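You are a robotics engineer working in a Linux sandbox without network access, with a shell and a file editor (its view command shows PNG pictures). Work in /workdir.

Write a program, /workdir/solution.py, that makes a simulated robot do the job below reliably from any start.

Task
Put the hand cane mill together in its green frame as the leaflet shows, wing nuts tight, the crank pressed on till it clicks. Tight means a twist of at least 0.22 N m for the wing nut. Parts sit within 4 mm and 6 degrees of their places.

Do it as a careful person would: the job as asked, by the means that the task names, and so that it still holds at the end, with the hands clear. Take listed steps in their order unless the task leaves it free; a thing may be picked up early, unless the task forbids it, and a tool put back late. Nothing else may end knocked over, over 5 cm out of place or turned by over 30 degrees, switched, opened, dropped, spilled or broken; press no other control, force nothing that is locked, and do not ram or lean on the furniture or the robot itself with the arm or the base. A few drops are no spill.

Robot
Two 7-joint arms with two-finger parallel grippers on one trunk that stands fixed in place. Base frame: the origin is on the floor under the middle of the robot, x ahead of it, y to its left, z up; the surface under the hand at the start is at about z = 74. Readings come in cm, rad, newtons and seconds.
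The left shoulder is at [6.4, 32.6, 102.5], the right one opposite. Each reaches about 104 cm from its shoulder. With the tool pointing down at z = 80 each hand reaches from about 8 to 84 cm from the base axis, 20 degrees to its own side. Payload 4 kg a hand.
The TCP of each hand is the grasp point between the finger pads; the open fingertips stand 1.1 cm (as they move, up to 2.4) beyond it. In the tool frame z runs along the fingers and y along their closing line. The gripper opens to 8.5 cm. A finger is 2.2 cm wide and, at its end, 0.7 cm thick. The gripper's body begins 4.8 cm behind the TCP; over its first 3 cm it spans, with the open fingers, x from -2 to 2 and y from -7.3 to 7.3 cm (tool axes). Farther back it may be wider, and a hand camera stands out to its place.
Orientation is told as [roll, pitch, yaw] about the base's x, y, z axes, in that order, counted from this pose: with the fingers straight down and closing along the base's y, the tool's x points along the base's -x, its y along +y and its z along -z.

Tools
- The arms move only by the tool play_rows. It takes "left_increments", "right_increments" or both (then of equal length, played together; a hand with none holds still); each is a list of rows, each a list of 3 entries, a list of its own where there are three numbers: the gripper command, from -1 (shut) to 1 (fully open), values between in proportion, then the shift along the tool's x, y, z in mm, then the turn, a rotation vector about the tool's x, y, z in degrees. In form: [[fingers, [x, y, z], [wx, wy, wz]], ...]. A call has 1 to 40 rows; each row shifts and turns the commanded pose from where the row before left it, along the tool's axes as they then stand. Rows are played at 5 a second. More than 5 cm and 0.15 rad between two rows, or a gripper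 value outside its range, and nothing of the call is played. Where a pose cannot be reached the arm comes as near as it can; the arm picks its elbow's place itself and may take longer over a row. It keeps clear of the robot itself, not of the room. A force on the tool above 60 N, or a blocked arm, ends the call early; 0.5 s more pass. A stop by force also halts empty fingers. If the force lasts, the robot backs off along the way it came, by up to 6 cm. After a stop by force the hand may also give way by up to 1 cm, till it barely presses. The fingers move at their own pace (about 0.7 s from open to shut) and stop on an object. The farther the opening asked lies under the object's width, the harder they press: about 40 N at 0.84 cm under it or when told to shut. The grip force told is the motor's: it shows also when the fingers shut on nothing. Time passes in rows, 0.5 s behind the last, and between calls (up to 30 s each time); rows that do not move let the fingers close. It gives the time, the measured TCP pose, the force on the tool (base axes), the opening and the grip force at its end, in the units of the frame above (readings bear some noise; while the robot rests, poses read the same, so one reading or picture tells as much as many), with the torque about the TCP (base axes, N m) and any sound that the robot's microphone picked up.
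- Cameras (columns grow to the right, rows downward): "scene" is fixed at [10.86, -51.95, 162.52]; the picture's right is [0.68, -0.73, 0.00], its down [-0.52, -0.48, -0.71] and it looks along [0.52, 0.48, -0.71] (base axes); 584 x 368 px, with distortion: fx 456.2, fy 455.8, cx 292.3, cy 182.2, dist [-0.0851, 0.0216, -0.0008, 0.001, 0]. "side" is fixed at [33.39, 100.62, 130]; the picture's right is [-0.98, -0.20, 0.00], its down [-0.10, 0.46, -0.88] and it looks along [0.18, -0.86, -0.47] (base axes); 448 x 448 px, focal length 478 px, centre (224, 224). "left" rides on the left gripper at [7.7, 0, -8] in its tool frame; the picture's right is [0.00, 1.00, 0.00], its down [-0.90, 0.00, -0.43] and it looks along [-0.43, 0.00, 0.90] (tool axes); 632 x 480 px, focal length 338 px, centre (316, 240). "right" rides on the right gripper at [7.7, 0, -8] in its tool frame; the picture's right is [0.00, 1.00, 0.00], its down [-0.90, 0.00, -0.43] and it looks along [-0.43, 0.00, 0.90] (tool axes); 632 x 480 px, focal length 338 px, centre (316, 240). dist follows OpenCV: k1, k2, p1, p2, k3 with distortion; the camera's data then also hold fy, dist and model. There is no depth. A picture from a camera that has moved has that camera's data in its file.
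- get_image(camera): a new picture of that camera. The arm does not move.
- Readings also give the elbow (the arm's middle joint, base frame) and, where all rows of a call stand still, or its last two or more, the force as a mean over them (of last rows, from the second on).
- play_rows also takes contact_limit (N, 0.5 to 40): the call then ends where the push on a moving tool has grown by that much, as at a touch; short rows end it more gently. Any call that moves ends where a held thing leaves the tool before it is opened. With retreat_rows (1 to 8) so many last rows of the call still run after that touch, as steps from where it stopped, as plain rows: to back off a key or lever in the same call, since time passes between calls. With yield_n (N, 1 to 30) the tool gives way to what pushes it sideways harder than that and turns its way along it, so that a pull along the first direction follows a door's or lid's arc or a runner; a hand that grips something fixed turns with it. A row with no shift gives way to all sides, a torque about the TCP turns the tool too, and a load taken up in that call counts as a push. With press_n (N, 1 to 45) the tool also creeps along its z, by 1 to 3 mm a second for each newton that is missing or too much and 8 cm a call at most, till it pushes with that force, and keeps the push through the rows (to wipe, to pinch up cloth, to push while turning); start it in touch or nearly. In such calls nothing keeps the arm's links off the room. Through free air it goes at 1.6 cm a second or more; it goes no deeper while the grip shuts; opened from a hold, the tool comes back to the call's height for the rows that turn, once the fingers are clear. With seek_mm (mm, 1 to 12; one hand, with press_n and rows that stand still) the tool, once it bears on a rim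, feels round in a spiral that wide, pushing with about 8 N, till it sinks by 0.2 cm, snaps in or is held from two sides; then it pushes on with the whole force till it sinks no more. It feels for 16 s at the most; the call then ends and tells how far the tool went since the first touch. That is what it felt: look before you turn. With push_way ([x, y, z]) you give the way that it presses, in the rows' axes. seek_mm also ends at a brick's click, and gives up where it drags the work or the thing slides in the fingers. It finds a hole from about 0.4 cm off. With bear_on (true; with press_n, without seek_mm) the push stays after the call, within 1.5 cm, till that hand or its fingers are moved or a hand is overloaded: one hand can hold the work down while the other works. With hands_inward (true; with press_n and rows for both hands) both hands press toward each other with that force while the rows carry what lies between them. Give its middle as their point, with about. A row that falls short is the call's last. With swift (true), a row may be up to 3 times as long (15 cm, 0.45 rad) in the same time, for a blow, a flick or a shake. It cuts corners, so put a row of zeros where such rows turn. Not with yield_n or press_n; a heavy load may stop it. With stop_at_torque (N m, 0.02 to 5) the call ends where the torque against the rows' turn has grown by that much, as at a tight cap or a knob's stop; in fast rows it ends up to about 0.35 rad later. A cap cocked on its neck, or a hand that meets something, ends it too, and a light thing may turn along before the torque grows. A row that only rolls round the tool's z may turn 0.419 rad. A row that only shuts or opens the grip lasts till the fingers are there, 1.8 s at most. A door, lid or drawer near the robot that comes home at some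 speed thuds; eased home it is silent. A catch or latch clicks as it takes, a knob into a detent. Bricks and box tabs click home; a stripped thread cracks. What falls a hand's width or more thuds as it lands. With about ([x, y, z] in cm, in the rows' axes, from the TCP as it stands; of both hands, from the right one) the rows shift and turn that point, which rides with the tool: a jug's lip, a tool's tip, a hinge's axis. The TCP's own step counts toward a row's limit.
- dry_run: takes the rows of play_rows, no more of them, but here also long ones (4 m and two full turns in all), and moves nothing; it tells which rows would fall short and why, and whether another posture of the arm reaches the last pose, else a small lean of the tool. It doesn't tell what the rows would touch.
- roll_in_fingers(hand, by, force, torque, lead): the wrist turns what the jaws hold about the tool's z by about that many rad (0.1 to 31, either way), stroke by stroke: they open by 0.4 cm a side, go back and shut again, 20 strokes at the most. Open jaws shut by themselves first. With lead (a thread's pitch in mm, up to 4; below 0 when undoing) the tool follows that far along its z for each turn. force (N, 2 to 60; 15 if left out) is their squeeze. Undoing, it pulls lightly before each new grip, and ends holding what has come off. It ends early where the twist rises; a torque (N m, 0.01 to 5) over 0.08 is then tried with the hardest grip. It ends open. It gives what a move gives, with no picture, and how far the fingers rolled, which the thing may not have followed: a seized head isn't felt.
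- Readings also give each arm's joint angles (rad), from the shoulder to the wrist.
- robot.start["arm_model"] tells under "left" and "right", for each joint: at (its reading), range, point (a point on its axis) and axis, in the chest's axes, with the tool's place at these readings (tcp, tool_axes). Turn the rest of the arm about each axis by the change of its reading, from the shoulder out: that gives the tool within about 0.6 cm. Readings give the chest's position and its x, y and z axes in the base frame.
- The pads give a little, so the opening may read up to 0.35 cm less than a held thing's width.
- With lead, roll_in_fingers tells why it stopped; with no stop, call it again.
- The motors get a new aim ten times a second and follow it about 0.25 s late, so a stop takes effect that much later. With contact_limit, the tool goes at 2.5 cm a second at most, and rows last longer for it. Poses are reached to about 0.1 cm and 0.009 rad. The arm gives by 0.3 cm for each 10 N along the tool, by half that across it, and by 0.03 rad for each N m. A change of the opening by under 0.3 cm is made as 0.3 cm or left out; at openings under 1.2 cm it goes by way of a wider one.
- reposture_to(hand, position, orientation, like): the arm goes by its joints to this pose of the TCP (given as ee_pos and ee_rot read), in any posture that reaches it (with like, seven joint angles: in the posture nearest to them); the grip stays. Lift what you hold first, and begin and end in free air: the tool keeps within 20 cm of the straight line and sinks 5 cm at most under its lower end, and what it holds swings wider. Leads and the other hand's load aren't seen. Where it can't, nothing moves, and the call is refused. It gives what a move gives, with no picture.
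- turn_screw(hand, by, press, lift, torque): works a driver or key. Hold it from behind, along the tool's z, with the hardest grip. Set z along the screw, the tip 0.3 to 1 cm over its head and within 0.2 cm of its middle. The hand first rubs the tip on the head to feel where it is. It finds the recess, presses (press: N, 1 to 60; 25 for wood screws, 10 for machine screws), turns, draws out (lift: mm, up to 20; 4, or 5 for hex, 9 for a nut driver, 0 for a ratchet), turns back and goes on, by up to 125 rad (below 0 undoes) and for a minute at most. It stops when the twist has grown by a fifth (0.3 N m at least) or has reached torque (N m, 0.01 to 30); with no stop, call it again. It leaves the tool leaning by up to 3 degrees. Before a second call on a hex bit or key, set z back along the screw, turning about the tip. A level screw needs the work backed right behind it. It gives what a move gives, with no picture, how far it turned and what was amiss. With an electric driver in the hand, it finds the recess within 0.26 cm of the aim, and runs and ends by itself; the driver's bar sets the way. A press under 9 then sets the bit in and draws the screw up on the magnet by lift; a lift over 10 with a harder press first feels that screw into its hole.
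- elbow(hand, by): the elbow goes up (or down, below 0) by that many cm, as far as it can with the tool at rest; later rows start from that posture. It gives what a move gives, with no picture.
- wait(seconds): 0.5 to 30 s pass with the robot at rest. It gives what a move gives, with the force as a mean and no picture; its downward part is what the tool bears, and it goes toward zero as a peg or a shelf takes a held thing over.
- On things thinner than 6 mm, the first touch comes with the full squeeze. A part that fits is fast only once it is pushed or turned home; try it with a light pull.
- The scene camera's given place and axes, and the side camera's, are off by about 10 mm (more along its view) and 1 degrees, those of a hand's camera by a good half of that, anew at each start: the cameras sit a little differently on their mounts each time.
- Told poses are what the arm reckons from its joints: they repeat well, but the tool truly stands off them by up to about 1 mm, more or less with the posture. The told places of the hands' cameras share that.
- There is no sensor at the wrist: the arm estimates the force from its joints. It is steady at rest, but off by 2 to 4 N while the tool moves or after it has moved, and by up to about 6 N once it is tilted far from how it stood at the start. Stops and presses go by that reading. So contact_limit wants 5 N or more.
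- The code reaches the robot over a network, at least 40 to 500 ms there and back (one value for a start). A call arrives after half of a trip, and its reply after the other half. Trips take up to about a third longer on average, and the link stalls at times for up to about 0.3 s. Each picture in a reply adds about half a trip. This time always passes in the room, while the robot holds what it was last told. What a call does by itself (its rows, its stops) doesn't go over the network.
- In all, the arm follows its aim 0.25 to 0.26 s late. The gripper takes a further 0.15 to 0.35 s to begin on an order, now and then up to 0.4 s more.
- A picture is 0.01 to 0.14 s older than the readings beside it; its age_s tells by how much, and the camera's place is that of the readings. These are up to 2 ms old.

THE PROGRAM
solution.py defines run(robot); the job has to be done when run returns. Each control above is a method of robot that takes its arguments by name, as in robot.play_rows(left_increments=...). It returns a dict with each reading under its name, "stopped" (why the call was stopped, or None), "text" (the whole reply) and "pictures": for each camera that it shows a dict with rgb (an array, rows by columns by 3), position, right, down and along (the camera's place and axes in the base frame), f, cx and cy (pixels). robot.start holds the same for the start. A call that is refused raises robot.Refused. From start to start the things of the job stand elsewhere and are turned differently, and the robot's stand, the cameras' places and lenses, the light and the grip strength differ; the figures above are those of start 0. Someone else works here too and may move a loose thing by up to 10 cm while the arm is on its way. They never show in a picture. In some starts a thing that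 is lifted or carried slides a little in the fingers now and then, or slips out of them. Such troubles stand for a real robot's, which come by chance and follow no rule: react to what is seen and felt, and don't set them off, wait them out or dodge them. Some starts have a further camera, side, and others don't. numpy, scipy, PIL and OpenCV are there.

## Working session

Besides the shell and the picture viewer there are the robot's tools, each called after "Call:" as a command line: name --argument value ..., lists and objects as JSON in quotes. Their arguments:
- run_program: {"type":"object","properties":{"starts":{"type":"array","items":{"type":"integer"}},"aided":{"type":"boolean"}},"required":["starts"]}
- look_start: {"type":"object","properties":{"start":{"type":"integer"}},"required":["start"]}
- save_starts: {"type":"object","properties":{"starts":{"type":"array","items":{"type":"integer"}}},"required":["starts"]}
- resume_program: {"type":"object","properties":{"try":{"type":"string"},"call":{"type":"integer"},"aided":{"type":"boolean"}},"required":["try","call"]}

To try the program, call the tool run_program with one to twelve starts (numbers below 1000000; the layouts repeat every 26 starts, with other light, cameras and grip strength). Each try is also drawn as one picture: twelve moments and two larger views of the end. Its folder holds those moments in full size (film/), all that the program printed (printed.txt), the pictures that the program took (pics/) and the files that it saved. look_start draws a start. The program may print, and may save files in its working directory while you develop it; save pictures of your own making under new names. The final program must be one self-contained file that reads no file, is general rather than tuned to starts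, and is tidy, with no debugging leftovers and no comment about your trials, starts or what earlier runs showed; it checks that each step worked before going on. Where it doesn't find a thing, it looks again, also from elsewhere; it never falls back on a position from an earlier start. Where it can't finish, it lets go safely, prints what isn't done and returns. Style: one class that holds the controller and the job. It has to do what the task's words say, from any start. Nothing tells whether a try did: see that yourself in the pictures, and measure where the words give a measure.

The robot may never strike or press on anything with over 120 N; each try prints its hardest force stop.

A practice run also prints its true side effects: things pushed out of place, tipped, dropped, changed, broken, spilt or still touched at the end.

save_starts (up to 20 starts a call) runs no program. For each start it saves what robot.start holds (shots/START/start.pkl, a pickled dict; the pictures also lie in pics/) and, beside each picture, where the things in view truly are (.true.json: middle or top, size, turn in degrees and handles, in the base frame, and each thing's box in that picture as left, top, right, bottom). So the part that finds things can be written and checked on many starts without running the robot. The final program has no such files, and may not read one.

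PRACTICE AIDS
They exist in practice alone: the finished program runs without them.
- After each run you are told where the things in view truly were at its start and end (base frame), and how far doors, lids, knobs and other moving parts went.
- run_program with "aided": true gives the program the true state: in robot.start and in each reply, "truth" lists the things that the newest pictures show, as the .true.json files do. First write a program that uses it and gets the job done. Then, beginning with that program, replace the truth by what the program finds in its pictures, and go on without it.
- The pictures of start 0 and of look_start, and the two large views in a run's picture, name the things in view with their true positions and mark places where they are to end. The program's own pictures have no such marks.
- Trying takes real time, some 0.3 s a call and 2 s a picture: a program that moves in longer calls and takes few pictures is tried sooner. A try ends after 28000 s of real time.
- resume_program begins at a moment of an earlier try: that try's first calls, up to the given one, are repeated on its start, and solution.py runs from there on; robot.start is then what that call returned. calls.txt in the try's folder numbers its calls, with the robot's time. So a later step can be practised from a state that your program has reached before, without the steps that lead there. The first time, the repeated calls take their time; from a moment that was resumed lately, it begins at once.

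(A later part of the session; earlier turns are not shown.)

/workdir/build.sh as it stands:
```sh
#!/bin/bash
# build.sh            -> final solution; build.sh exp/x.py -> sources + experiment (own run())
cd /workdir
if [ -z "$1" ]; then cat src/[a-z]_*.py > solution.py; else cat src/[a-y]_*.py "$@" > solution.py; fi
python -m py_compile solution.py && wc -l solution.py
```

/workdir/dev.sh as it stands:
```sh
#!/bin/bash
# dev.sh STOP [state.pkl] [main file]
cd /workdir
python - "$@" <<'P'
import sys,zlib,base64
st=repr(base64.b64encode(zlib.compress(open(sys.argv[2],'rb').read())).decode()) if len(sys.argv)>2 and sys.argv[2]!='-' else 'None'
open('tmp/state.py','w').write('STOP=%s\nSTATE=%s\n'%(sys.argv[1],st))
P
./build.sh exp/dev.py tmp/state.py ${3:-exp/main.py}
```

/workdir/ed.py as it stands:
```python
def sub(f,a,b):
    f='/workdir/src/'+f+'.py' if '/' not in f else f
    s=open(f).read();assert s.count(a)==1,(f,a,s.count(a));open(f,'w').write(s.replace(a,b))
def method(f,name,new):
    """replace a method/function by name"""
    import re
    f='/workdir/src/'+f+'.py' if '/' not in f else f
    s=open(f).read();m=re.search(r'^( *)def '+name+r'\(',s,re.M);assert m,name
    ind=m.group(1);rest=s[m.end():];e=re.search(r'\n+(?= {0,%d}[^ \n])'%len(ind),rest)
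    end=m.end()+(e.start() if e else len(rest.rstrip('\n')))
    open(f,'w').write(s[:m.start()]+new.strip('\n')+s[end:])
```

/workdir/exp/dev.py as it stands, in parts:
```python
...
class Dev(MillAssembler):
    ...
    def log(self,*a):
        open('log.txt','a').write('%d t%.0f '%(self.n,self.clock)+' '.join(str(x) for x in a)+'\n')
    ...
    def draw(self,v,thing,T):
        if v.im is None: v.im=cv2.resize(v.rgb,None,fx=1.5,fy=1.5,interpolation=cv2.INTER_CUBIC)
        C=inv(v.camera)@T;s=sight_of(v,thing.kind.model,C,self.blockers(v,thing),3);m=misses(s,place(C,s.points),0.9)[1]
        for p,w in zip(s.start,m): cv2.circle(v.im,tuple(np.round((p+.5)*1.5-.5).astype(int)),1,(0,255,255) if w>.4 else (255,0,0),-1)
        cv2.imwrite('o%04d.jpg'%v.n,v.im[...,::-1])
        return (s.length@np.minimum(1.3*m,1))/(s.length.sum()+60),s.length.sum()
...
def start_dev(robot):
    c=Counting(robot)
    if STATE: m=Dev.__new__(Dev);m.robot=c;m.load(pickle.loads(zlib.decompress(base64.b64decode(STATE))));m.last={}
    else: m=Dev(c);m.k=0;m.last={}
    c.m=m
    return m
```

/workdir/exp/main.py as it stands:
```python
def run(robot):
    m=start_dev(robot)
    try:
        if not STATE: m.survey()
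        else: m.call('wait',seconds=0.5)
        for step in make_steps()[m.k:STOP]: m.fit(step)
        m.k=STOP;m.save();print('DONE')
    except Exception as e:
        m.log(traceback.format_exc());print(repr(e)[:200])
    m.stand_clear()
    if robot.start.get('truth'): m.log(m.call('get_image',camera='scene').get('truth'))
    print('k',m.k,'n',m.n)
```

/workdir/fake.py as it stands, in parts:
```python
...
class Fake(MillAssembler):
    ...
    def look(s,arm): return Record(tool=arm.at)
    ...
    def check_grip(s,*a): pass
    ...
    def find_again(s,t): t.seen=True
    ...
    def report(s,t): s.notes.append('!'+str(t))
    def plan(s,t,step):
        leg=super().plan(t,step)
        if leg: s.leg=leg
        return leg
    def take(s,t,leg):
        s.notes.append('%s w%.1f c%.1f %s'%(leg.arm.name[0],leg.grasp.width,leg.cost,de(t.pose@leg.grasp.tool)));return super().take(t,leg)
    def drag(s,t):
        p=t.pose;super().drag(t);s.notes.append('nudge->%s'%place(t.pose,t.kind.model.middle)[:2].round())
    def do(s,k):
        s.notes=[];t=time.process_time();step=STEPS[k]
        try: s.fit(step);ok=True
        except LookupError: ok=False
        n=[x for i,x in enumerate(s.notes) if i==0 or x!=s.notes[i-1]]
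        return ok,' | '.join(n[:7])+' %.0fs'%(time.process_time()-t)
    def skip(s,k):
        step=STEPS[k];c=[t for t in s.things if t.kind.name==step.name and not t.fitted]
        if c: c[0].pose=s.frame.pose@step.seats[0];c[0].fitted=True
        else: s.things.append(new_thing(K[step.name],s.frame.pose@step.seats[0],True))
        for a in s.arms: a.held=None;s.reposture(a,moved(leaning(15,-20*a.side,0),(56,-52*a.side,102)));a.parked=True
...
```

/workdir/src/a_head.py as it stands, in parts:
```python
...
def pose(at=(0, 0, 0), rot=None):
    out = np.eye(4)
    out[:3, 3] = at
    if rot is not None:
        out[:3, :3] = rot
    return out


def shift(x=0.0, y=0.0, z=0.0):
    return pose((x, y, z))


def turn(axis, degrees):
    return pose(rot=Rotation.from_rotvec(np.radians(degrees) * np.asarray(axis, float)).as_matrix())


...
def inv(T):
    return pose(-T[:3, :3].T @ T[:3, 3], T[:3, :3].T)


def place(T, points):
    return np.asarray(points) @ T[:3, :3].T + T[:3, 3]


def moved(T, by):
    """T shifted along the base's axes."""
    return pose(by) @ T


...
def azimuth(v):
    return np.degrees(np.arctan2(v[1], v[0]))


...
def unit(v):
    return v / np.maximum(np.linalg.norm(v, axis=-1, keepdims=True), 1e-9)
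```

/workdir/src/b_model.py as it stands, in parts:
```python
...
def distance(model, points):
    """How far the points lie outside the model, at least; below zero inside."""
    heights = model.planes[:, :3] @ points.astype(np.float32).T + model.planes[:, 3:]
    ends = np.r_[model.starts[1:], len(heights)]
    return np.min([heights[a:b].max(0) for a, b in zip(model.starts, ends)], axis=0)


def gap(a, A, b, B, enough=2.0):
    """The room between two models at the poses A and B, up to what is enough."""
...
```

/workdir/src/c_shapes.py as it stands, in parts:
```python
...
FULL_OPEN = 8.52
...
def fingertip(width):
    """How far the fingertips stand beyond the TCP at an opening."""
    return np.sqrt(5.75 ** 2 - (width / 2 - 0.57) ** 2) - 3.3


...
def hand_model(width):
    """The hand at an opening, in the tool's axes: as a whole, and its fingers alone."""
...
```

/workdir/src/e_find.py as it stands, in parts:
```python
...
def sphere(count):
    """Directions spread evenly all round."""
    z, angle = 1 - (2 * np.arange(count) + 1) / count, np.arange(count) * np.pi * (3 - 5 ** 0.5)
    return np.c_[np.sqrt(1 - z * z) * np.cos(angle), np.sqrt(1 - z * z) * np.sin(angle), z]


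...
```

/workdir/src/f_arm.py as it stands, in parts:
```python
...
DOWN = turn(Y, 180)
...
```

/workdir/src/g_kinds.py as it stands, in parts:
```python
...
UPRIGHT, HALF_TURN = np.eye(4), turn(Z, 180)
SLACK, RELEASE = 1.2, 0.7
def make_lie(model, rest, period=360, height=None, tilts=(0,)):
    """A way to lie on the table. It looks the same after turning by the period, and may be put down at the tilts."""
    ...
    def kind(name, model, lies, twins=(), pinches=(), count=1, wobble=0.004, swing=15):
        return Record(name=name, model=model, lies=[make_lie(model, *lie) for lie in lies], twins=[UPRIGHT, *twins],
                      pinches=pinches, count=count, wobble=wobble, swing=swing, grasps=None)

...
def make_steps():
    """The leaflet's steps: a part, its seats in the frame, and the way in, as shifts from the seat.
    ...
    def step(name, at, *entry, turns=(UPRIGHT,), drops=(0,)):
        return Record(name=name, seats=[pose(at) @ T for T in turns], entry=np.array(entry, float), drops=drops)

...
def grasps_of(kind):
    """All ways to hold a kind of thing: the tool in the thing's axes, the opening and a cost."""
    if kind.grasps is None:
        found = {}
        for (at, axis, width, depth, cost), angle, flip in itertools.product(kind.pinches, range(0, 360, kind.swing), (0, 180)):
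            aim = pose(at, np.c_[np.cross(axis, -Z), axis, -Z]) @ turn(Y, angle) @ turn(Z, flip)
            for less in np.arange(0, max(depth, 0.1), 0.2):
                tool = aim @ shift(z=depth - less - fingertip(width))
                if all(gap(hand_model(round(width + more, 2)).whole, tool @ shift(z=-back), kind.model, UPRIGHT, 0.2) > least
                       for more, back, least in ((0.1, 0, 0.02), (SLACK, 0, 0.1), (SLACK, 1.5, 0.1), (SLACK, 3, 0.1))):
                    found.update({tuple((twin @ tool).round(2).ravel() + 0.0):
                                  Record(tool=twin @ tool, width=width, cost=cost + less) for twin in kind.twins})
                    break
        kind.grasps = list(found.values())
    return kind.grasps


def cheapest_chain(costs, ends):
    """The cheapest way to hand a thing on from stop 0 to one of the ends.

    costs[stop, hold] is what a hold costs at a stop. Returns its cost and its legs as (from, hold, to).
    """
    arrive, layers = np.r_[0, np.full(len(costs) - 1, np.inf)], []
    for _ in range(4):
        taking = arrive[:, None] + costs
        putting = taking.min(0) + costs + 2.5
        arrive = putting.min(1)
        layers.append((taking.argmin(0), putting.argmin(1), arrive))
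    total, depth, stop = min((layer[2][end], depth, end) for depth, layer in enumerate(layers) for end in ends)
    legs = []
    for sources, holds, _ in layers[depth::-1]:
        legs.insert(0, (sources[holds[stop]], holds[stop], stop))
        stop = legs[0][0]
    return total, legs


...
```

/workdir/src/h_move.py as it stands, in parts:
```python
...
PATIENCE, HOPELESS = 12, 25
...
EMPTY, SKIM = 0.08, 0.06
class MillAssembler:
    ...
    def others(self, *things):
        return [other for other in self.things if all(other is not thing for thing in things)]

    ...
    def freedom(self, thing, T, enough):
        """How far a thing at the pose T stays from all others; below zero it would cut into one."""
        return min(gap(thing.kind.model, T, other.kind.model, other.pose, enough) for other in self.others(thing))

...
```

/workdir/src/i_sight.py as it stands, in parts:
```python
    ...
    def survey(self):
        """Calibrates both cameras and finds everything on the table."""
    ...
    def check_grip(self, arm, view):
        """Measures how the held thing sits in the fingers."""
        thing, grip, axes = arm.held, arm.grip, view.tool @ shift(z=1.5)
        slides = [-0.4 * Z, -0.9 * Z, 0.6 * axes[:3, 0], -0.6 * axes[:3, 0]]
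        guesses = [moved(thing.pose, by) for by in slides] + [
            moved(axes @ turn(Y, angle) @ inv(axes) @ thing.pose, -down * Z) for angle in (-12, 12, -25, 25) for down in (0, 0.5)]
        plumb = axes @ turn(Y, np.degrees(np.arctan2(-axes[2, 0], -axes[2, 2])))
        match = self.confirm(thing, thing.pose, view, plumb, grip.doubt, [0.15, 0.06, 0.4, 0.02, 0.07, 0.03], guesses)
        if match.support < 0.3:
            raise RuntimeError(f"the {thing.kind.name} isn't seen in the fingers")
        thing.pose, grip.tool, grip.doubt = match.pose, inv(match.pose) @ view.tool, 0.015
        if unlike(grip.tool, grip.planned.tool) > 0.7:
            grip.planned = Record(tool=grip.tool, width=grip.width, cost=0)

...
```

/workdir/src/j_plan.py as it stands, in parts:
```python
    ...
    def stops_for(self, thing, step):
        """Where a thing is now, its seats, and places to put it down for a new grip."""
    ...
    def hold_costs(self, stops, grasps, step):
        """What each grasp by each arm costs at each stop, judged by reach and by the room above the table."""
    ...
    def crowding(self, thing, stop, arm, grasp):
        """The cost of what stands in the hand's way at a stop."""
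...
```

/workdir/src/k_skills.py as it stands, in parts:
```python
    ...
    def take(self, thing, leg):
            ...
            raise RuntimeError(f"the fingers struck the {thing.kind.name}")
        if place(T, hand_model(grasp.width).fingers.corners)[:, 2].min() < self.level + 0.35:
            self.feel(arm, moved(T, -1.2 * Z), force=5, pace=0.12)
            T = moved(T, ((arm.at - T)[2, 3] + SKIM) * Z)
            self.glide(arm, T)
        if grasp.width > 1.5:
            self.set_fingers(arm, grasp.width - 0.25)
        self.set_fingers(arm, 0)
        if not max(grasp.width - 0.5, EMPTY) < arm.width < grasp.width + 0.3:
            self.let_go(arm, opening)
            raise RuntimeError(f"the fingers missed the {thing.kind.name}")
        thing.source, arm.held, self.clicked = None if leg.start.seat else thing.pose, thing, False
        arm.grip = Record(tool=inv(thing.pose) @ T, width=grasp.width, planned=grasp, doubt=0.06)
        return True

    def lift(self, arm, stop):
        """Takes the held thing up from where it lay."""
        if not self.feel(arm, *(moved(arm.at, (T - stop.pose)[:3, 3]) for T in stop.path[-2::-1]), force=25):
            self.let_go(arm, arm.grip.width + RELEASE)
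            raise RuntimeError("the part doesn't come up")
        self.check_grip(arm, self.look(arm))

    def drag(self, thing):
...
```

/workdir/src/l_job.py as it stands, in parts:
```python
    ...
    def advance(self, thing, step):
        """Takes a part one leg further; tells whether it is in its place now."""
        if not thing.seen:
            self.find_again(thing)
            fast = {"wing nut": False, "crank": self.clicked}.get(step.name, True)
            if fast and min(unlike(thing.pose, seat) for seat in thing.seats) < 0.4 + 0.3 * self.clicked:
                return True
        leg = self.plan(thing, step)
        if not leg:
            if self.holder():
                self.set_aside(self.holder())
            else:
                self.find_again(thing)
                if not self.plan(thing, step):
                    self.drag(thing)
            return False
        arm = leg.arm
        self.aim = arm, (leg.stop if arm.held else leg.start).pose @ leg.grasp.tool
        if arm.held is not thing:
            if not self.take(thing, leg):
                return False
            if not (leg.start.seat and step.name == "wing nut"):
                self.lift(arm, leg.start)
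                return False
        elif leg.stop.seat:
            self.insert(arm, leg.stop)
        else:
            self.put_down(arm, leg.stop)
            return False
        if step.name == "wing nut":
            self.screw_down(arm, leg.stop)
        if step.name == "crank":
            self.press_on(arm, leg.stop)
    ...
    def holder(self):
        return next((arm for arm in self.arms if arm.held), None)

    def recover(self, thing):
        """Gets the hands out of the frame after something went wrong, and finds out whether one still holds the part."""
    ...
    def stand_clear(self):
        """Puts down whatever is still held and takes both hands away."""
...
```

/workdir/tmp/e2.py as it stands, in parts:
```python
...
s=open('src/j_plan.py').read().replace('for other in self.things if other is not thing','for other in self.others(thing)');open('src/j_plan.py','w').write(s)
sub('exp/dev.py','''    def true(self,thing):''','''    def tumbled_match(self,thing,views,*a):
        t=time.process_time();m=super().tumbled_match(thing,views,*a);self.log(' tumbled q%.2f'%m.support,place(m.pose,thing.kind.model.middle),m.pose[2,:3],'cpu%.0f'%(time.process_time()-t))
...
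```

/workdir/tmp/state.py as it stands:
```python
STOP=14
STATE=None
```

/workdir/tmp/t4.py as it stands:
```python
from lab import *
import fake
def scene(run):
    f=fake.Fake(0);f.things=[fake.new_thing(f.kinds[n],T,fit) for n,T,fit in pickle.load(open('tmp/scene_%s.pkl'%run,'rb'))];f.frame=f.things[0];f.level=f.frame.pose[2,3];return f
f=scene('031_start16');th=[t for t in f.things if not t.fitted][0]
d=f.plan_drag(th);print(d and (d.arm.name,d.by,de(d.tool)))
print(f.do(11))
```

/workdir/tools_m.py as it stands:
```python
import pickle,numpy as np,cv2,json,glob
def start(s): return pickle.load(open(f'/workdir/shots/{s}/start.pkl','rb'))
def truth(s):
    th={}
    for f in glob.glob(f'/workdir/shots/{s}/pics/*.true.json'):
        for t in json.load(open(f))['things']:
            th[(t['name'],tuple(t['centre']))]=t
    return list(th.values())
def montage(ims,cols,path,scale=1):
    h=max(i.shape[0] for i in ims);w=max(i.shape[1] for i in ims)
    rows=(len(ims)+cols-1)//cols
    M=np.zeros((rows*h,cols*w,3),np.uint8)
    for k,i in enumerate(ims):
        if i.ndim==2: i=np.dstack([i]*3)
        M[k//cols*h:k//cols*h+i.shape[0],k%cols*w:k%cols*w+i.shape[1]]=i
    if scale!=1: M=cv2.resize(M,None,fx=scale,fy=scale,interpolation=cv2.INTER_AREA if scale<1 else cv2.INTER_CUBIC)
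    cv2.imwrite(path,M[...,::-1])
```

```bash
cd /workdir && grep -vE "survey|CAL|SURVEY| route" runs/032_start5/log.txt | cut -c1-230 | sed -n 3,34p; for s in 23 8; do grep -E "DRAG|RESULT|TROUB|tumbled" runs/032_start$s/log.txt | cut -c1-180; done
```

```text
25 t52   reposture_to None
43 t75 PLAN none wing nut
43 t75 DRAG ('left', array([-6.93,  4.  ,  0.  ]), array([ 0.,  0., -1.]), array([1., 0., 0.])) cpu0.9
44 t107   rows 1 {} [56.02, 52.03, 102.0] F [-0.8, 0.4, -1.6] T 0.01 w 0.0 
46 t113   rows 23 {} [56.29, -52.02, 101.93] F [1.2, -1.5, 1.0] T 0.05 w 8.51 
47 t117   reposture_to None
49 t123   rows 25 {} [51.54, -1.15, 80.99] F [-0.8, 0.5, 0.0] T 0.05 w 0.0 
50 t124   rows 5 {'contact_limit': 7} [51.69, -1.12, 78.6] F [-0.6, -0.5, 0.9] T 0.04 w 0.0 
51 t127   rows 12 {'contact_limit': 5} [51.7, -1.13, 78.0] F [-1.4, 1.5, 2.7] T 0.03 w 0.0 stopped in row 8 (left hand): the force on the tool changed by as much as was asked; the commanded pose now li
52 t130   rows 16 {'press_n': 6, 'push_way': [0.001999998666667056, 0.003999981333365868, 0.9999900000273333]} [45.08, 2.7, 76.4] F [6.3, -2.5, 5.2] T 0.03 w 0.0 
53 t131   rows 2 {} [44.75, 2.82, 79.01] F [-0.6, 1.1, -0.3] T 0.06 w 0.0 
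53 t131 FIND wing nut
63 t145  find wing nut 3 q0.59 [52.23 -0.6  74.64] [ 0.19  0.96 -0.19] []
63 t145  tumbled q0.60 [52.25 -0.62 74.58] [ 0.22  0.96 -0.19] cpu27
63 t145 RESULT from [52.12 -0.39 74.62] wanted [45.56  3.45 74.62] got [52.23 -0.6  74.64] [ 0.19  0.96 -0.19]
63 t145 PLAN none wing nut
63 t145 DRAG ('left', array([-6.93,  4.  ,  0.  ]), array([-0.  , -0.41, -0.91]), array([-0.  , -0.91,  0.41])) cpu0.8
64 t176   rows 1 {} [43.32, 10.72, 91.33] F [0.2, -0.5, -0.1] T 0.09 w 0.0 
66 t182   rows 23 {} [51.83, -0.29, 80.92] F [-0.1, 1.4, -0.4] T -0.08 w 0.0 
67 t183   rows 6 {'contact_limit': 7} [51.69, -0.28, 78.27] F [0.6, 0.6, 2.7] T 0.02 w 0.0 
68 t186   rows 10 {'contact_limit': 5} [51.65, -0.41, 77.8] F [0.4, 1.5, 2.9] T 0.04 w 0.0 stopped in row 9 (left hand): the force on the tool changed by as much as was asked; the commanded pose now li
69 t189   rows 16 {'press_n': 6, 'push_way': [-0.40501935542686884, 0.0, 0.9143081109394159]} [44.96, 3.46, 76.62] F [3.4, -4.2, 6.9] T -0.02 w 0.0 
70 t190   rows 2 {} [44.73, 3.65, 79.3] F [-0.6, -1.1, 0.2] T 0.03 w 0.0 
70 t190 FIND wing nut
80 t204  find wing nut 3 q0.70 [51.93 -0.42 74.66] [-0.19  0.96 -0.19] []
80 t204 RESULT from [52.23 -0.6  74.64] wanted [45.46  3.18 74.64] got [51.93 -0.42 74.66] [-0.19  0.96 -0.19]
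80 t204 PLAN none wing nut
80 t204 DRAG ('left', array([-8.,  0.,  0.]), array([ 0.37,  0.64, -0.67]), array([-0.33, -0.58, -0.74])) cpu0.7
81 t208   rows 1 {} [43.18, 10.3, 91.33] F [1.2, 0.1, -0.8] T -0.07 w 0.0 
83 t215   rows 33 {} [50.57, -2.69, 80.32] F [0.1, 2.8, -2.4] T 0.0 w 0.0 
84 t217   rows 6 {'contact_limit': 7} [50.64, -2.75, 77.76] F [0.3, 1.3, -2.1] T 0.11 w 0.0 
85 t220   rows 11 {'contact_limit': 5} [50.54, -2.79, 77.03] F [-1.0, 1.4, -3.4] T 0.02 w 0.0 stopped in row 10 (left hand): the force on the tool changed by as much as was asked; the commanded pose now l
42 t75 DRAG ('right', array([-13.86,   8.  ,   0.  ]), array([ 0.18,  0.1 , -0.98]), array([0.85, 0.49, 0.21])) cpu0.5
59 t137  tumbled q0.61 [ 78.06 -21.12  74.93] [-0. -0.  1.] cpu25
59 t137 RESULT from [ 80.14 -21.35  74.61] wanted [ 66.92 -13.62  74.61] got [ 78.02 -21.12  75.04] [-0.  0.  1.]
59 t137 DRAG ('right', array([-11.31,  11.31,   0.  ]), array([ 0.2 ,  0.35, -0.91]), array([0.46, 0.79, 0.41])) cpu0.5
76 t194  tumbled q0.62 [ 76.75 -20.01  74.56] [-0.23  0.95 -0.19] cpu22
76 t194 RESULT from [ 78.02 -21.12  75.04] wanted [ 67.22 -10.28  75.04] got [ 76.72 -20.    74.62] [-0.19  0.96 -0.19]
76 t194 DRAG ('right', array([-8.49,  8.49,  0.  ]), array([ 0.29,  0.51, -0.81]), array([ 0.87, -0.5 ,  0.  ])) cpu0.4
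93 t251 RESULT from [ 76.72 -20.    74.62] wanted [ 68.86 -12.02  74.62] got [ 76.56 -19.47  74.63] [ 0.19  0.96 -0.19]
93 t251 DRAG ('left', array([-12.,   0.,   0.]), array([ 0.,  0., -1.]), array([ 0., -1.,  0.])) cpu0.8
113 t296 RESULT from [55.35 19.41 74.6 ] wanted [43.63 19.38 74.6 ] got [55.61 19.48 74.63] [-0.19  0.96 -0.19]
113 t296 DRAG ('left', array([-11.59,   3.11,   0.  ]), array([-0.2 , -0.35, -0.91]), array([-0.46, -0.79,  0.41])) cpu0.7
130 t334 RESULT from [55.61 19.48 74.63] wanted [44.33 22.5  74.63] got [55.55 19.48 74.63] [-0.19  0.96 -0.19]
130 t334 DRAG ('left', array([-11.59,  -3.11,   0.  ]), array([-0.  , -0.59, -0.81]), array([-0.  , -0.81,  0.59])) cpu0.7
147 t371  tumbled q0.59 [55.72 19.44 74.56] [-0.2   0.96 -0.19] cpu29
147 t371 RESULT from [55.55 19.48 74.63] wanted [44.45 16.57 74.63] got [55.68 19.44 74.63] [-0.19  0.96 -0.19]
43 t90 DRAG ('left', array([-2.  ,  3.46,  0.  ]), array([ 0.35, -0.2 , -0.91]), array([ 0.79, -0.46,  0.41])) cpu0.4
60 t156 RESULT from [78.99  1.53 74.67] wanted [76.96  4.96 74.67] got [79.05  1.64 74.68] [-0.19  0.96 -0.19]
60 t156 DRAG ('left', array([-2.  ,  3.46,  0.  ]), array([ 0.35, -0.2 , -0.91]), array([ 0.79, -0.46,  0.41])) cpu0.4
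74 t184 RESULT from [79.05  1.64 74.68] wanted [77.15  5.19 74.68] got [79.1   1.62 74.67] [-0.19  0.96 -0.19]
74 t184 DRAG ('left', array([-2.  ,  3.46,  0.  ]), array([ 0.29, -0.51, -0.81]), array([ 0.87,  0.5 , -0.  ])) cpu0.3
88 t210 RESULT from [79.1   1.62 74.67] wanted [77.06  5.1  74.67] got [79.12  1.59 74.68] [-0.19  0.96 -0.19]
88 t210 DRAG ('left', array([ 6.  , 10.39,  0.  ]), array([ 0.,  0., -1.]), array([1., 0., 0.])) cpu0.6
106 t255 RESULT from [ 37.07 -19.59  74.67] wanted [42.95 -9.39 74.67] got [ 37.05 -19.61  74.67] [ 0.19  0.96 -0.19]
106 t255 DRAG ('left', array([4.  , 6.93, 0.  ]), array([-0.35, -0.2 , -0.91]), array([-0.79, -0.46,  0.41])) cpu0.5
125 t305 RESULT from [ 37.05 -19.61  74.67] wanted [ 41.04 -12.91  74.67] got [ 36.96 -19.94  74.67] [-0.19  0.96 -0.19]
125 t305 DRAG ('right', array([ 3.46, -2.  ,  0.  ]), array([-0.64,  0.37, -0.67]), array([0.5 , 0.87, 0.  ])) cpu0.7
142 t341 RESULT from [ 36.96 -19.94  74.67] wanted [ 40.41 -21.93  74.67] got [ 36.86 -19.86  74.67] [-0.19  0.96 -0.19]
```

```bash
cd /workdir && cat > tmp/e3.py <<'P'
from ed import *
method('j_plan','plan_drag','''
    def plan_rough(self, thing, step):
        """Any grip that takes a thing up from where it lies, if there is one."""
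        here, grasps = self.stops_for(thing, step)[0][0], rough_grasps(thing)
        here.seat = False
        holds = list(itertools.product(self.arms, grasps))
        costs = self.hold_costs([here], grasps, step)[0] if grasps else []
        least, best = HOPELESS, None
        for cost, (arm, grasp) in sorted(zip(costs, holds), key=lambda entry: entry[0]):
            if cost < least and (cost := cost + self.crowding(thing, here, arm, grasp)) < least:
                least, best = cost, Record(arm=arm, grasp=grasp, start=here)
        return best
''')
method('k_skills','drag','''
    def pluck(self, thing, step):
        """Takes up a thing that none of its proper grips can take, by any other grip."""
        leg = self.plan_rough(thing, step)
        if not leg:
            thing.seen = False
            raise RuntimeError(f"no grip takes the {thing.kind.name}")
        self.aim = leg.arm, thing.pose @ leg.grasp.tool
        if self.take(thing, leg):
            self.lift(leg.arm, leg.start)
''')
sub('k_skills','''            raise RuntimeError("the part doesn't come up")
        self.check_grip(arm, self.look(arm))
''','''            raise RuntimeError("the part doesn't come up")
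''')
sub('l_job','''                self.lift(arm, leg.start)
''','''                self.lift(arm, leg.start)
                self.check_grip(arm, self.look(arm))
''')
sub('l_job','''            if self.holder():
                self.set_aside(self.holder())
            else:
                self.find_again(thing)
                if not self.plan(thing, step):
                    self.drag(thing)
''','''            if not self.holder():
                self.pluck(thing, step)
            if self.holder():
                self.set_aside(self.holder())
''')
sub('k_skills','if not max(grasp.width - 0.5, EMPTY) < arm.width','if not max(grasp.width - grasp.give, EMPTY) < arm.width')
sub('g_kinds','Record(tool=twin @ tool, width=width, cost=cost + less)','Record(tool=twin @ tool, width=width, give=0.5, cost=cost + less)')
sub('i_sight','Record(tool=grip.tool, width=grip.width, cost=0)','Record(tool=grip.tool, width=grip.width, give=0.5, cost=0)')
sub('g_kinds','''def cheapest_chain(''','''def rough_grasps(thing):
    """Ways to pinch a thing across its middle from every side, as it lies. It may turn as the fingers shut."""
    model, grasps = thing.kind.model, []
    points = place(thing.pose, model.probes)
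    middle = points.mean(0)
    lowest = max(points[:, 2].min() + 0.12, middle[2] - 0.8)
    for heading in range(0, 180, 15):
        axes = pose(middle) @ turn(Z, heading)
        x, y, _ = place(inv(axes), points).T
        span = y[np.abs(x) < 1.5]
        width = round(float(np.ptp(span)), 1)
        for lean, flip in itertools.product(range(-50, 51, 10), (0, 180)) if width + SLACK < FULL_OPEN else ():
            aim = axes @ shift(y=span.min() + width / 2) @ DOWN @ turn(Y, lean) @ turn(Z, flip)
            tool = aim @ shift(z=0.4 - fingertip(width))
            tool = inv(thing.pose) @ moved(tool, (lowest - place(tool, hand_model(width).fingers.corners)[:, 2].min()) * Z)
            if gap(hand_model(round(width + SLACK, 1)).whole, tool, model, UPRIGHT, 0.2) > 0.1:
                grasps.append(Record(tool=tool, width=width, give=width, cost=0.03 * abs(lean) + 0.5 * width))
    return grasps


def cheapest_chain(''')
method('exp/dev.py','plan_drag','''
    def plan_rough(self,thing,step):
        t=time.process_time();f=super().plan_rough(thing,step);T=f and thing.pose@f.grasp.tool;self.log('ROUGH',f and (f.arm.name,f.grasp.width,T[:3,2],T[:3,1]),'cpu%.1f'%(time.process_time()-t));return f
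''')
method('./fake.py','drag','''
    def plan_rough(s,t,step):
        leg=super().plan_rough(t,step)
        if leg: s.leg=leg;leg.cost=0;s.notes.append('nudge')
        return leg
    def set_aside(s,arm):
        t=arm.held;super().set_aside(arm);t.pose=shift(*place(t.pose,t.kind.model.middle)[:2],s.level)@turn(Z,azimuth(t.pose[:3,0]))@t.kind.lies[0].pose;s.notes.append('aside%s'%t.pose[:2,3].round())
''')
P
python -c "exec(open('tmp/e3.py').read())"; export OMP_NUM_THREADS=1
cat > tmp/t5.py <<'P'
from lab import *
import fake
for n in NS:
    m=fake.Fake(n)
    for k in range(10): m.skip(k)
    for k in (10,11):
        if not [t for t in m.things if t.kind.name=='wing nut' and not t.fitted]: continue
        ok,txt=m.do(k)
        if not ok: m.skip(k)
        if 'nudge' in txt or not ok or '!' in txt: print(n,ok,txt,flush=True)
P
(python -c "NS=(5,7,8);exec(open('tmp/t5.py').read())" > tmp/o1 2>&1 & python -c "NS=(10,18,23);exec(open('tmp/t5.py').read())" > tmp/o2 2>&1; wait); cat tmp/o1 tmp/o2; sed -i 's/^d=f.plan_drag.*//' tmp/t4.py;python -c "exec(open('tmp/t4.py').read())"
```

```text
5 True nudge | r w2.6 c0.0 lean0@123 cam150 | aside[ 49. -37.] | r w3.4 c11.8 lean1@-134 cam46 | l w0.3 c4.3 lean0@0 cam60 5s
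7 True nudge | r w3.0 c0.0 lean30@30 cam30 | aside[ 58. -33.] | r w3.4 c11.3 lean1@161 cam-19 | r w0.3 c4.8 lean0@0 cam30 3s
8 True nudge | r w2.2 c0.0 lean30@45 cam45 | aside[ 59. -25.] | r w3.4 c13.1 lean1@-46 cam134 | l w0.3 c4.3 lean0@0 cam-60 | !the other hand can't get out of the way | l w0.3 c4.7 lean0@0 cam120 8s
10 True nudge | r w2.2 c0.0 lean20@30 cam30 | aside[ 56. -28.] | r w3.4 c11.2 lean1@-59 cam121 | l w0.3 c3.7 lean0@0 cam60 4s
18 True nudge | r w2.2 c0.0 lean20@0 cam0 | aside[ 56. -34.] | r w3.4 c11.3 lean1@-91 cam89 | r w0.3 c4.9 lean0@0 cam30 3s
23 True nudge | l w3.0 c0.0 lean20@-75 cam-75 | aside[43. 23.] | l w3.4 c9.9 lean1@-116 cam64 | l w0.3 c3.7 lean0@0 cam0 4s
23 True nudge | r w3.1 c0.0 lean20@45 cam45 | aside[ 58. -33.] | r w3.4 c11.3 lean1@-169 cam11 | r w0.3 c4.8 lean0@0 cam30 3s
(True, 'nudge | r w2.2 c0.0 lean20@60 cam-120 | aside[ 60. -31.] | r w3.4 c10.6 lean1@-30 cam150 | r w0.3 c3.7 lean0@0 cam30 5s')
```

```bash
cd /workdir && cat > exp/dragx.py <<'P'

def run(robot):
    m=start_dev(robot);m.survey();step=make_steps()[10];m.k=10
    nuts=[t for t in m.things if t.kind.name=='wing nut']
    for th in nuts: th.seats=[m.frame.pose@step.seats[0]]
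    for th in sorted(nuts,key=lambda t:bool(m.plan(t,step))):
        m.setbacks=[]
        for i in range(2):
            try:
                if not th.seen: m.find_again(th)
                if i: m.ill_luck=lambda arm,T:30*abs(-T[...,2,2]-np.cos(np.radians(40)))+20*abs(abs(T[...,:3,1]@th.pose[:3,0])-(.7 if th is nuts[0] else .3))
                a=place(th.pose,th.kind.model.middle);m.pluck(th,step);vars(m).pop('ill_luck',0)
                arm=m.holder()
                if arm: v=m.look(arm);m.draw(v,th,th.pose);w=arm.width;m.set_aside(arm)
                m.find_again(th);m.log('RESULT from',a,'w',arm and w,'got',place(th.pose,th.kind.model.middle),th.pose[2,:3])
            except (RuntimeError,LookupError) as e: m.report(e);th.seen=False;m.recover(th)
    m.stand_clear()
P
./dev.sh 14 - exp/dragx.py
```

```text
1750 solution.py
```

Call:
run_program --starts '[5,23,8]'

```text
start 5: the program ran to its end; ended at 300 s after 158 calls; force stops 0; side effects: none; picture: runs/033_start5/film.png
truly, at the start (base frame, cm): juice pan middle [76.4, 14.6, 75.6], turned 8.0 degrees; pulp strainer middle [77.6, 35.8, 75.4], turned 85.0 degrees; short roller middle [50.7, 27.9, 77.6], turned -157.0 degrees; long roller middle [43.7, 23.4, 77.6], turned -157.0 degrees; tall bearing block middle [54.7, -37.2, 76.3], turned -55.0 degrees; short bearing block middle [55.5, -13.2, 75.6], turned 122.0 degrees; tall bearing block middle [49.3, -10.3, 76.3], turned -131.0 degrees; short bearing block middle [46.7, -26.6, 75.6], turned 95.0 degrees; gear guard middle [70.3, -50.2, 79.5], turned 167.0 degrees; top bridge middle [71.3, -18.2, 75.3], turned -168.0 degrees; feed chute middle [83.9, -45.9, 75.0], turned -110.0 degrees; wing nut middle [52.1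, -0.5, 74.6], turned 138.0 degrees; wing nut middle [34.2, -29.5, 74.6], turned 102.0 degrees; mill crank middle [56.4, -28.0, 75.2], turned -14.0 degrees; roller rest middle [47.2, 25.5, 75.9], turned -67.0 degrees
truly, at the end (base frame, cm): juice pan middle [76.4, 14.6, 75.6], turned 8.0 degrees; pulp strainer middle [77.6, 35.8, 75.4], turned 85.0 degrees; short roller middle [50.7, 27.9, 77.6], turned -157.0 degrees; long roller middle [43.7, 23.4, 77.6], turned -157.0 degrees; tall bearing block middle [54.7, -37.2, 76.3], turned -55.0 degrees; short bearing block middle [55.5, -13.2, 75.6], turned 122.0 degrees; tall bearing block middle [49.3, -10.3, 76.3], turned -131.0 degrees; short bearing block middle [46.7, -26.6, 75.6], turned 95.0 degrees; gear guard middle [70.3, -50.2, 79.5], turned 167.0 degrees; top bridge middle [71.3, -18.2, 75.3], turned -168.0 degrees; feed chute middle [83.9, -45.9, 75.0], turned -110.0 degrees; wing nut middle [59.5, 39.5, 74.6], turned 149.0 degrees; wing nut middle [62.0, 28.3, 74.6], turned 146.0 degrees; mill crank middle [56.4, -28.0, 75.2], turned -14.0 degrees; roller rest middle [47.2, 25.5, 75.9], turned -67.0 degrees

start 23: the program ran to its end; ended at 203 s after 104 calls; force stops 0; side effects: none; picture: runs/033_start23/film.png
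truly, at the start (base frame, cm): juice pan middle [74.6, 28.4, 75.6], turned -175.0 degrees; pulp strainer middle [91.3, 44.5, 75.4], turned -104.0 degrees; short roller middle [60.3, 37.6, 77.6], turned -155.0 degrees; long roller middle [53.4, 32.9, 77.6], turned -155.0 degrees; tall bearing block middle [52.6, 6.2, 76.3], turned 151.0 degrees; short bearing block middle [59.4, -33.0, 75.6], turned 2.0 degrees; tall bearing block middle [53.2, -32.6, 76.3], turned -115.0 degrees; short bearing block middle [53.7, -13.1, 75.6], turned -142.0 degrees; gear guard middle [69.2, -33.5, 79.5], turned 96.0 degrees; top bridge middle [68.1, -45.1, 75.3], turned -173.0 degrees; feed chute middle [94.4, -25.1, 75.0], turned -170.0 degrees; wing nut middle [55.4, 19.5, 74.6], turned 151.0 degrees; wing nut middle [80.1, -21.2, 74.6], turned 105.0 degrees; mill crank middle [63.3, -24.2, 75.2], turned 10.0 degrees; roller rest middle [56.9, 35.1, 75.9], turned -65.0 degrees
truly, at the end (base frame, cm): juice pan middle [74.6, 28.4, 75.6], turned -175.0 degrees; pulp strainer middle [91.3, 44.5, 75.4], turned -104.0 degrees; short roller middle [60.3, 37.6, 77.6], turned -155.0 degrees; long roller middle [53.4, 32.9, 77.6], turned -155.0 degrees; tall bearing block middle [52.6, 6.2, 76.3], turned 151.0 degrees; short bearing block middle [59.4, -33.0, 75.6], turned 2.0 degrees; tall bearing block middle [53.2, -32.6, 76.3], turned -115.0 degrees; short bearing block middle [53.7, -13.1, 75.6], turned -142.0 degrees; gear guard middle [69.2, -33.5, 79.5], turned 96.0 degrees; top bridge middle [68.1, -45.1, 75.3], turned -173.0 degrees; feed chute middle [94.4, -25.1, 75.0], turned -170.0 degrees; wing nut middle [55.4, 19.5, 74.6], turned 151.0 degrees; wing nut middle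 [44.5, -21.2, 74.6], turned 144.0 degrees; mill crank middle [63.3, -24.2, 75.2], turned 10.0 degrees; roller rest middle [56.9, 35.1, 75.9], turned -65.0 degrees
84 the hand was stopped on its way
86 no grip takes the wing nut
99 no grip takes the wing nut

start 8: the program ran to its end; ended at 329 s after 147 calls; force stops 0; side effects: none; picture: runs/033_start8/film.png
truly, at the start (base frame, cm): juice pan middle [71.2, 17.3, 75.6], turned 139.0 degrees; pulp strainer middle [73.8, 39.1, 75.4], turned 139.0 degrees; short roller middle [50.3, 18.8, 77.6], turned 151.0 degrees; long roller middle [42.4, 21.5, 77.6], turned 151.0 degrees; tall bearing block middle [56.1, -14.8, 76.3], turned 176.0 degrees; short bearing block middle [63.6, -54.4, 75.6], turned 166.0 degrees; tall bearing block middle [49.8, 5.3, 76.3], turned -114.0 degrees; short bearing block middle [51.0, -20.2, 75.6], turned 167.0 degrees; gear guard middle [77.3, -40.8, 79.5], turned 118.0 degrees; top bridge middle [61.5, -26.0, 75.3], turned 159.0 degrees; feed chute middle [76.8, -9.9, 75.0], turned 90.0 degrees; wing nut middle [79.1, 1.6, 74.6], turned -134.0 degrees; wing nut middle [37.2, -19.5, 74.6], turned -98.0 degrees; mill crank middle [54.4, -39.1, 75.2], turned 25.0 degrees; roller rest middle [46.2, 20.1, 75.9], turned -119.0 degrees
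truly, at the end (base frame, cm): juice pan middle [71.2, 17.3, 75.6], turned 139.0 degrees; pulp strainer middle [73.8, 39.1, 75.4], turned 139.0 degrees; short roller middle [50.3, 18.8, 77.6], turned 151.0 degrees; long roller middle [42.4, 21.5, 77.6], turned 151.0 degrees; tall bearing block middle [56.1, -14.8, 76.3], turned 176.0 degrees; short bearing block middle [63.6, -54.4, 75.6], turned 166.0 degrees; tall bearing block middle [49.8, 5.3, 76.3], turned -114.0 degrees; short bearing block middle [51.0, -20.2, 75.6], turned 167.0 degrees; gear guard middle [77.3, -40.8, 79.5], turned 118.0 degrees; top bridge middle [61.5, -26.0, 75.3], turned 159.0 degrees; feed chute middle [76.8, -9.9, 75.0], turned 90.0 degrees; wing nut middle [51.6, -47.0, 74.6], turned -100.0 degrees; wing nut middle [43.1, -29.6, 74.6], turned -168.0 degrees; mill crank middle [54.4, -39.1, 75.2], turned 25.0 degrees; roller rest middle [46.2, 20.1, 75.9], turned -119.0 degrees
83 the fingers missed the wing nut
```

```bash
cd /workdir; for s in 5 23 8; do grep -E "ROUGH|RESULT|TROUB|tumbled" runs/033_start$s/log.txt | cut -c1-150; done
```

```text
43 t75 ROUGH ('right', 2.5, array([-0.,  0., -1.]), array([ 0.5 ,  0.87, -0.  ])) cpu1.4
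70 t145 RESULT from [52.12 -0.4  74.6 ] w 2.07 got [ 38.   -14.89  74.62] [-0.19  0.96 -0.19]
70 t145 ROUGH ('left', 3.0, array([-0.62, -0.17, -0.77]), array([-0.26,  0.97,  0.  ])) cpu0.2
100 t207 RESULT from [ 38.   -14.89  74.62] w 1.77 got [59.5  39.51 74.63] [-0.19  0.96 -0.19]
100 t207 ROUGH ('left', 2.2, array([ 0.,  0., -1.]), array([-0.97, -0.26,  0.  ])) cpu0.8
127 t254 RESULT from [ 34.28 -29.5   74.64] w 2.07 got [62.16 26.78 74.63] [ 0.19  0.96 -0.19]
127 t254 ROUGH ('left', 2.7, array([ 0.32, -0.56, -0.77]), array([ 0.87,  0.5 , -0.  ])) cpu0.1
154 t295 RESULT from [62.16 26.78 74.63] w 1.63 got [61.98 28.35 74.64] [-0.19  0.96 -0.19]
42 t75 ROUGH ('right', 3.3, array([ 0.17,  0.04, -0.98]), array([ 0.26, -0.97,  0.  ])) cpu0.9
69 t145 RESULT from [ 80.12 -21.36  74.62] w 1.75 got [ 44.66 -17.89  74.62] [-0.19  0.96 -0.19]
69 t145 ROUGH ('right', 3.0, array([-0.64,  0.  , -0.77]), array([ 0., -1., -0.])) cpu0.3
84 t168 TROUBLE the hand was stopped on its way ['e "solution.py", line 1380, in set_aside', 'File "solution.py", line 950, in travel', 'solution.py",
86 t172 ROUGH None cpu0.1
86 t172 TROUBLE no grip takes the wing nut ['File "solution.py", line 1745, in run', 'File "solution.py", line 1354, in pluck']
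99 t196 ROUGH None cpu0.1
99 t196 TROUBLE no grip takes the wing nut ['File "solution.py", line 1745, in run', 'File "solution.py", line 1354, in pluck']
43 t89 ROUGH ('right', 2.2, array([ 0.35,  0.35, -0.87]), array([ 0.71, -0.71,  0.  ])) cpu0.8
70 t172 RESULT from [78.99  1.53 74.7 ] w 2.0 got [ 52.54 -48.17  74.7 ] [-0.19  0.96 -0.19]
70 t172 ROUGH ('right', 3.0, array([-0.17,  0.62, -0.77]), array([-0.97, -0.26, -0.  ])) cpu0.2
83 t200 TROUBLE the fingers missed the wing nut ['File "solution.py", line 1745, in run', 'File "solution.py", line 1356, in pluck', 'File "solution.p
84 t201 ROUGH ('left', 2.7, array([-0.32, -0.56, -0.77]), array([ 0.87, -0.5 , -0.  ])) cpu0.3
114 t263 RESULT from [ 37.05 -19.59  74.7 ] w 0.99 got [58.38 33.86 74.71] [-0.19  0.96 -0.19]
114 t263 ROUGH ('right', 2.7, array([ 0.62,  0.17, -0.77]), array([ 0.26, -0.97,  0.  ])) cpu0.1
143 t320 RESULT from [58.38 33.86 74.71] w 2.0 got [ 43.02 -29.67  74.69] [ 0.19  0.96 -0.19]
```

```bash
cd /workdir && cat > stress.py <<'P'
"""random drops and shifts, planned and 'played' on the kinematic stand-in"""
from lab import *
import fake,os
def com(model):
    v=[(ConvexHull(s).volume,s[ConvexHull(s).vertices].mean(0)) for s in model.solids];return sum(a*b for a,b in v)/sum(a for a,b in v)
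def settle(model,up):
    P=model.corners[ConvexHull(model.corners).vertices]-com(model);h=lambda U:-(P@U.T).min(0);rng=np.random.default_rng(0)
    for s in np.r_[[.25]*12,np.geomspace(.2,.002,40)]:
        U=unit(np.r_[[up],up+s*rng.normal(size=(40,3))*.5]);up=U[h(U).argmin()]
    return up
def lie_of(model,up): return make_lie(model,turn(Y,-np.degrees(np.arccos(up[2].clip(-1,1))))@turn(Z,-azimuth(up))).pose
def trial(seed,k=None):
    rng=np.random.default_rng(seed);n=int(rng.integers(26));k=int(rng.integers(14)) if k is None else k
    m=fake.Fake(n,int(rng.integers(2)))
    for j in range(k): m.skip(j)
    step=fake.STEPS[k];c=[t for t in m.things if t.kind.name==step.name and not t.fitted]
    if not c: return
    th=c[0]
    for o in c[1:]: o.fitted=True
    mid=place(th.pose,th.kind.model.middle);drop=rng.random()<.6 or 'roller' in step.name
    up=settle(th.kind.model,unit(rng.normal(size=3))) if drop else th.pose[2,:3]
    for _ in range(200):
        at=mid[:2]+rng.normal(size=2)*6 if rng.random()<.8 or not drop else rng.uniform((40,-35),(80,35))
        T=shift(*at,74)@turn(Z,rng.uniform(0,360))@lie_of(th.kind.model,up)
        if 30<at[0]<98 and abs(at[1])<60 and m.freedom(th,T,1)>(.1 if drop else .8) and min(distance(o.kind.model,place(inv(o.pose),[place(T,th.kind.model.middle)]))[0] for o in m.others(th))>0: break
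    th.pose=T;free=m.freedom(th,T,9);ok,txt=m.do(k)
    bad=not ok or any(w in txt for w in('!','UN','HIT'))
    print('FAIL' if not ok else 'odd ' if bad else 'fine',seed,'n%d'%n,step.name,'up',up.round(1)+0,'at',at.round(),'yc',m.frame.pose[1,3],'free%.1f'%free,txt[:230],flush=True)
if __name__=='__main__':
    if sys.argv[1]=='lies':
        for kind in fake.K.values():
            if kind.pinches:
                ups=[tuple(settle(kind.model,u).round(1)+0) for u in sphere(120)];import collections
                print(kind.name,[(' '.join('%.1f'%x for x in u),round(c/1.2)) for u,c in collections.Counter(ups).most_common(9)])
    else:
        for seed in range(int(sys.argv[1]),int(sys.argv[2])): trial(seed)
P
export OMP_NUM_THREADS=1; python stress.py lies | sed "s/'//g" | cut -c1-260; (timeout 420 python stress.py 0 400 > tmp/s1 2>&1 & timeout 420 python stress.py 1000 1400 > tmp/s2 2>&1; wait); cat tmp/s1 tmp/s2 | cut -c1-4 | sort | uniq -c
```

```text
long roller [(1.0 0.0 -0.3, 7), (0.3 0.0 -1.0, 7), (-0.7 0.0 -0.7, 7), (-0.3 0.0 1.0, 6), (-0.7 0.0 0.7, 6), (0.5 0.0 0.9, 4), (0.3 0.0 1.0, 4), (0.7 0.0 0.7, 4), (1.0 0.0 0.3, 4)]
short roller [(1.0 0.0 -0.3, 7), (0.3 0.0 -1.0, 7), (-0.7 0.0 -0.7, 7), (-0.3 0.0 1.0, 6), (-0.7 0.0 0.7, 6), (0.7 0.0 0.7, 5), (-0.5 0.0 -0.9, 5), (0.5 0.0 0.9, 4), (0.3 0.0 1.0, 4)]
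juice pan [(0.0 0.0 1.0, 49), (0.0 0.0 -1.0, 32), (0.0 -1.0 0.0, 10), (0.0 1.0 0.0, 8)]
pulp strainer [(0.0 0.0 1.0, 58), (0.0 0.0 -1.0, 42)]
gear guard [(0.0 -1.0 0.0, 35), (0.0 1.0 0.0, 28), (-1.0 0.0 0.0, 14), (1.0 0.0 0.0, 12), (0.0 0.0 1.0, 7), (0.0 0.0 -1.0, 4)]
top bridge [(0.0 0.0 1.0, 45), (-0.6 0.0 -0.8, 18), (0.0 0.0 -1.0, 18), (0.6 0.0 -0.8, 18), (-0.9 0.0 -0.5, 1)]
feed chute [(0.0 0.0 1.0, 58), (0.0 0.0 -1.0, 34), (-1.0 0.0 0.0, 8)]
crank [(0.0 0.0 1.0, 47), (0.0 0.0 -1.0, 47), (-0.2 -1.0 0.0, 7)]
tall block [(0.0 -1.0 0.0, 28), (0.0 1.0 0.0, 27), (-1.0 0.0 0.0, 16), (1.0 0.0 0.0, 15), (0.0 0.0 1.0, 8), (0.0 0.0 -1.0, 7)]
short block [(0.0 1.0 0.0, 24), (0.0 -1.0 0.0, 24), (1.0 0.0 0.0, 15), (-1.0 0.0 0.0, 13), (0.0 0.0 1.0, 12), (0.0 0.0 -1.0, 12)]
wing nut [(0.0 -1.0 -0.2, 39), (0.0 1.0 -0.2, 38), (0.0 0.0 1.0, 18), (-0.2 1.0 -0.2, 3), (-0.2 -1.0 -0.2, 2)]
     18 FAIL
    431 fine
      2 odd 
```

```bash
cd /workdir && cat tmp/s1 tmp/s2 | grep -v ^fine | sort -k4 | cut -c1-250; cat tmp/s1 tmp/s2 | grep -c nudge;  cat tmp/s1 tmp/s2 | awk '{print $4,$5}' | sort | uniq -c | tr '\n' ';'
```

```text
FAIL 138 n16 gear guard up [ 0. -1.  0.] at [ 94. -59.] yc -10.0 free9.0 !no grip takes the gear guard 5s
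FAIL 212 n0 gear guard up [0. 1. 0.] at [ 96. -39.] yc 10.0 free7.5 !no grip takes the gear guard 4s
FAIL 1203 n25 juice pan up [ 0.  0. -1.] at [ 49. -24.] yc 0.0 free1.3 !no grip takes the juice pan 1s
FAIL 1099 n5 juice pan up [ 0.  0. -1.] at [ 69. -33.] yc 0.0 free0.5 !no grip takes the juice pan 1s
FAIL 65 n4 juice pan up [ 0.  0. -1.] at [69. 19.] yc 0.0 free2.2 !no grip takes the juice pan 1s
FAIL 1142 n5 juice pan up [ 0.  0. -1.] at [71. 18.] yc 0.0 free1.3 !no grip takes the juice pan 2s
FAIL 1202 n17 juice pan up [ 0.  0. -1.] at [73. 17.] yc 0.0 free1.3 !no grip takes the juice pan 1s
FAIL 29 n24 juice pan up [ 0.  0. -1.] at [73. 19.] yc 0.0 free2.3 !no grip takes the juice pan 2s
FAIL 126 n7 juice pan up [ 0.  0. -1.] at [74. 28.] yc 10.0 free2.7 !no grip takes the juice pan 1s
odd  1027 n16 juice pan up [0. 0. 1.] at [76.  5.] yc -10.0 free1.2 l w0.1 c5.0 lean15@-33 cam-33 | !there is no clear way for the hand | r w0.1 c5.9 lean15@-33 cam-33 | !there is no clear way for the hand | r w0.1 c6.3 lean15@-33 cam147 | !there is 
FAIL 1005 n11 pulp strainer up [ 0.  0. -1.] at [47. 12.] yc 5.0 free0.3 !no grip takes the pulp strainer 2s
FAIL 164 n14 pulp strainer up [ 0.  0. -1.] at [69. 57.] yc 0.0 free9.0 !no grip takes the pulp strainer 2s
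FAIL 1089 n4 pulp strainer up [ 0.  0. -1.] at [70. 29.] yc 0.0 free4.8 !no grip takes the pulp strainer 2s
FAIL 1140 n21 pulp strainer up [ 0.  0. -1.] at [73. 52.] yc 0.0 free9.0 !no grip takes the pulp strainer 2s
FAIL 149 n8 pulp strainer up [ 0.  0. -1.] at [79. 45.] yc 0.0 free9.0 !no grip takes the pulp strainer 2s
FAIL 1218 n9 short block up [ 0.  0. -1.] at [ 76. -44.] yc 0.0 free1.5 !no grip takes the short block 10s
FAIL 1177 n15 short roller up [-0.3  0.   1. ] at [53. 39.] yc 5.0 free0.1 !no grip takes the short roller 6s
FAIL 116 n6 short roller up [-0.9  0.   0.5] at [54. 37.] yc 10.0 free0.2 !no grip takes the short roller 3s
FAIL 144 n8 wing nut up [ 0.   1.  -0.2] at [73. -0.] yc 0.0 free0.3 !no grip takes the wing nut 12s
odd  1192 n1 wing nut up [ 0.2  1.  -0.2] at [ 69. -13.] yc 0.0 free1.9 nudge | r w3.0 c0.0 lean0@-6 cam0 | !there is no clear way for the hand | nudge | r w3.1 c0.0 lean0@75 cam-90 | aside[ 48. -37.] | r w3.4 c10.4 lean1@-47 cam133 6s
147
     42 crank up;     37 feed chute;     30 gear guard;     29 juice pan;     29 long roller;     27 pulp strainer;     66 short block;     29 short roller;     54 tall block;     34 top bridge;     74 wing nut;
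```

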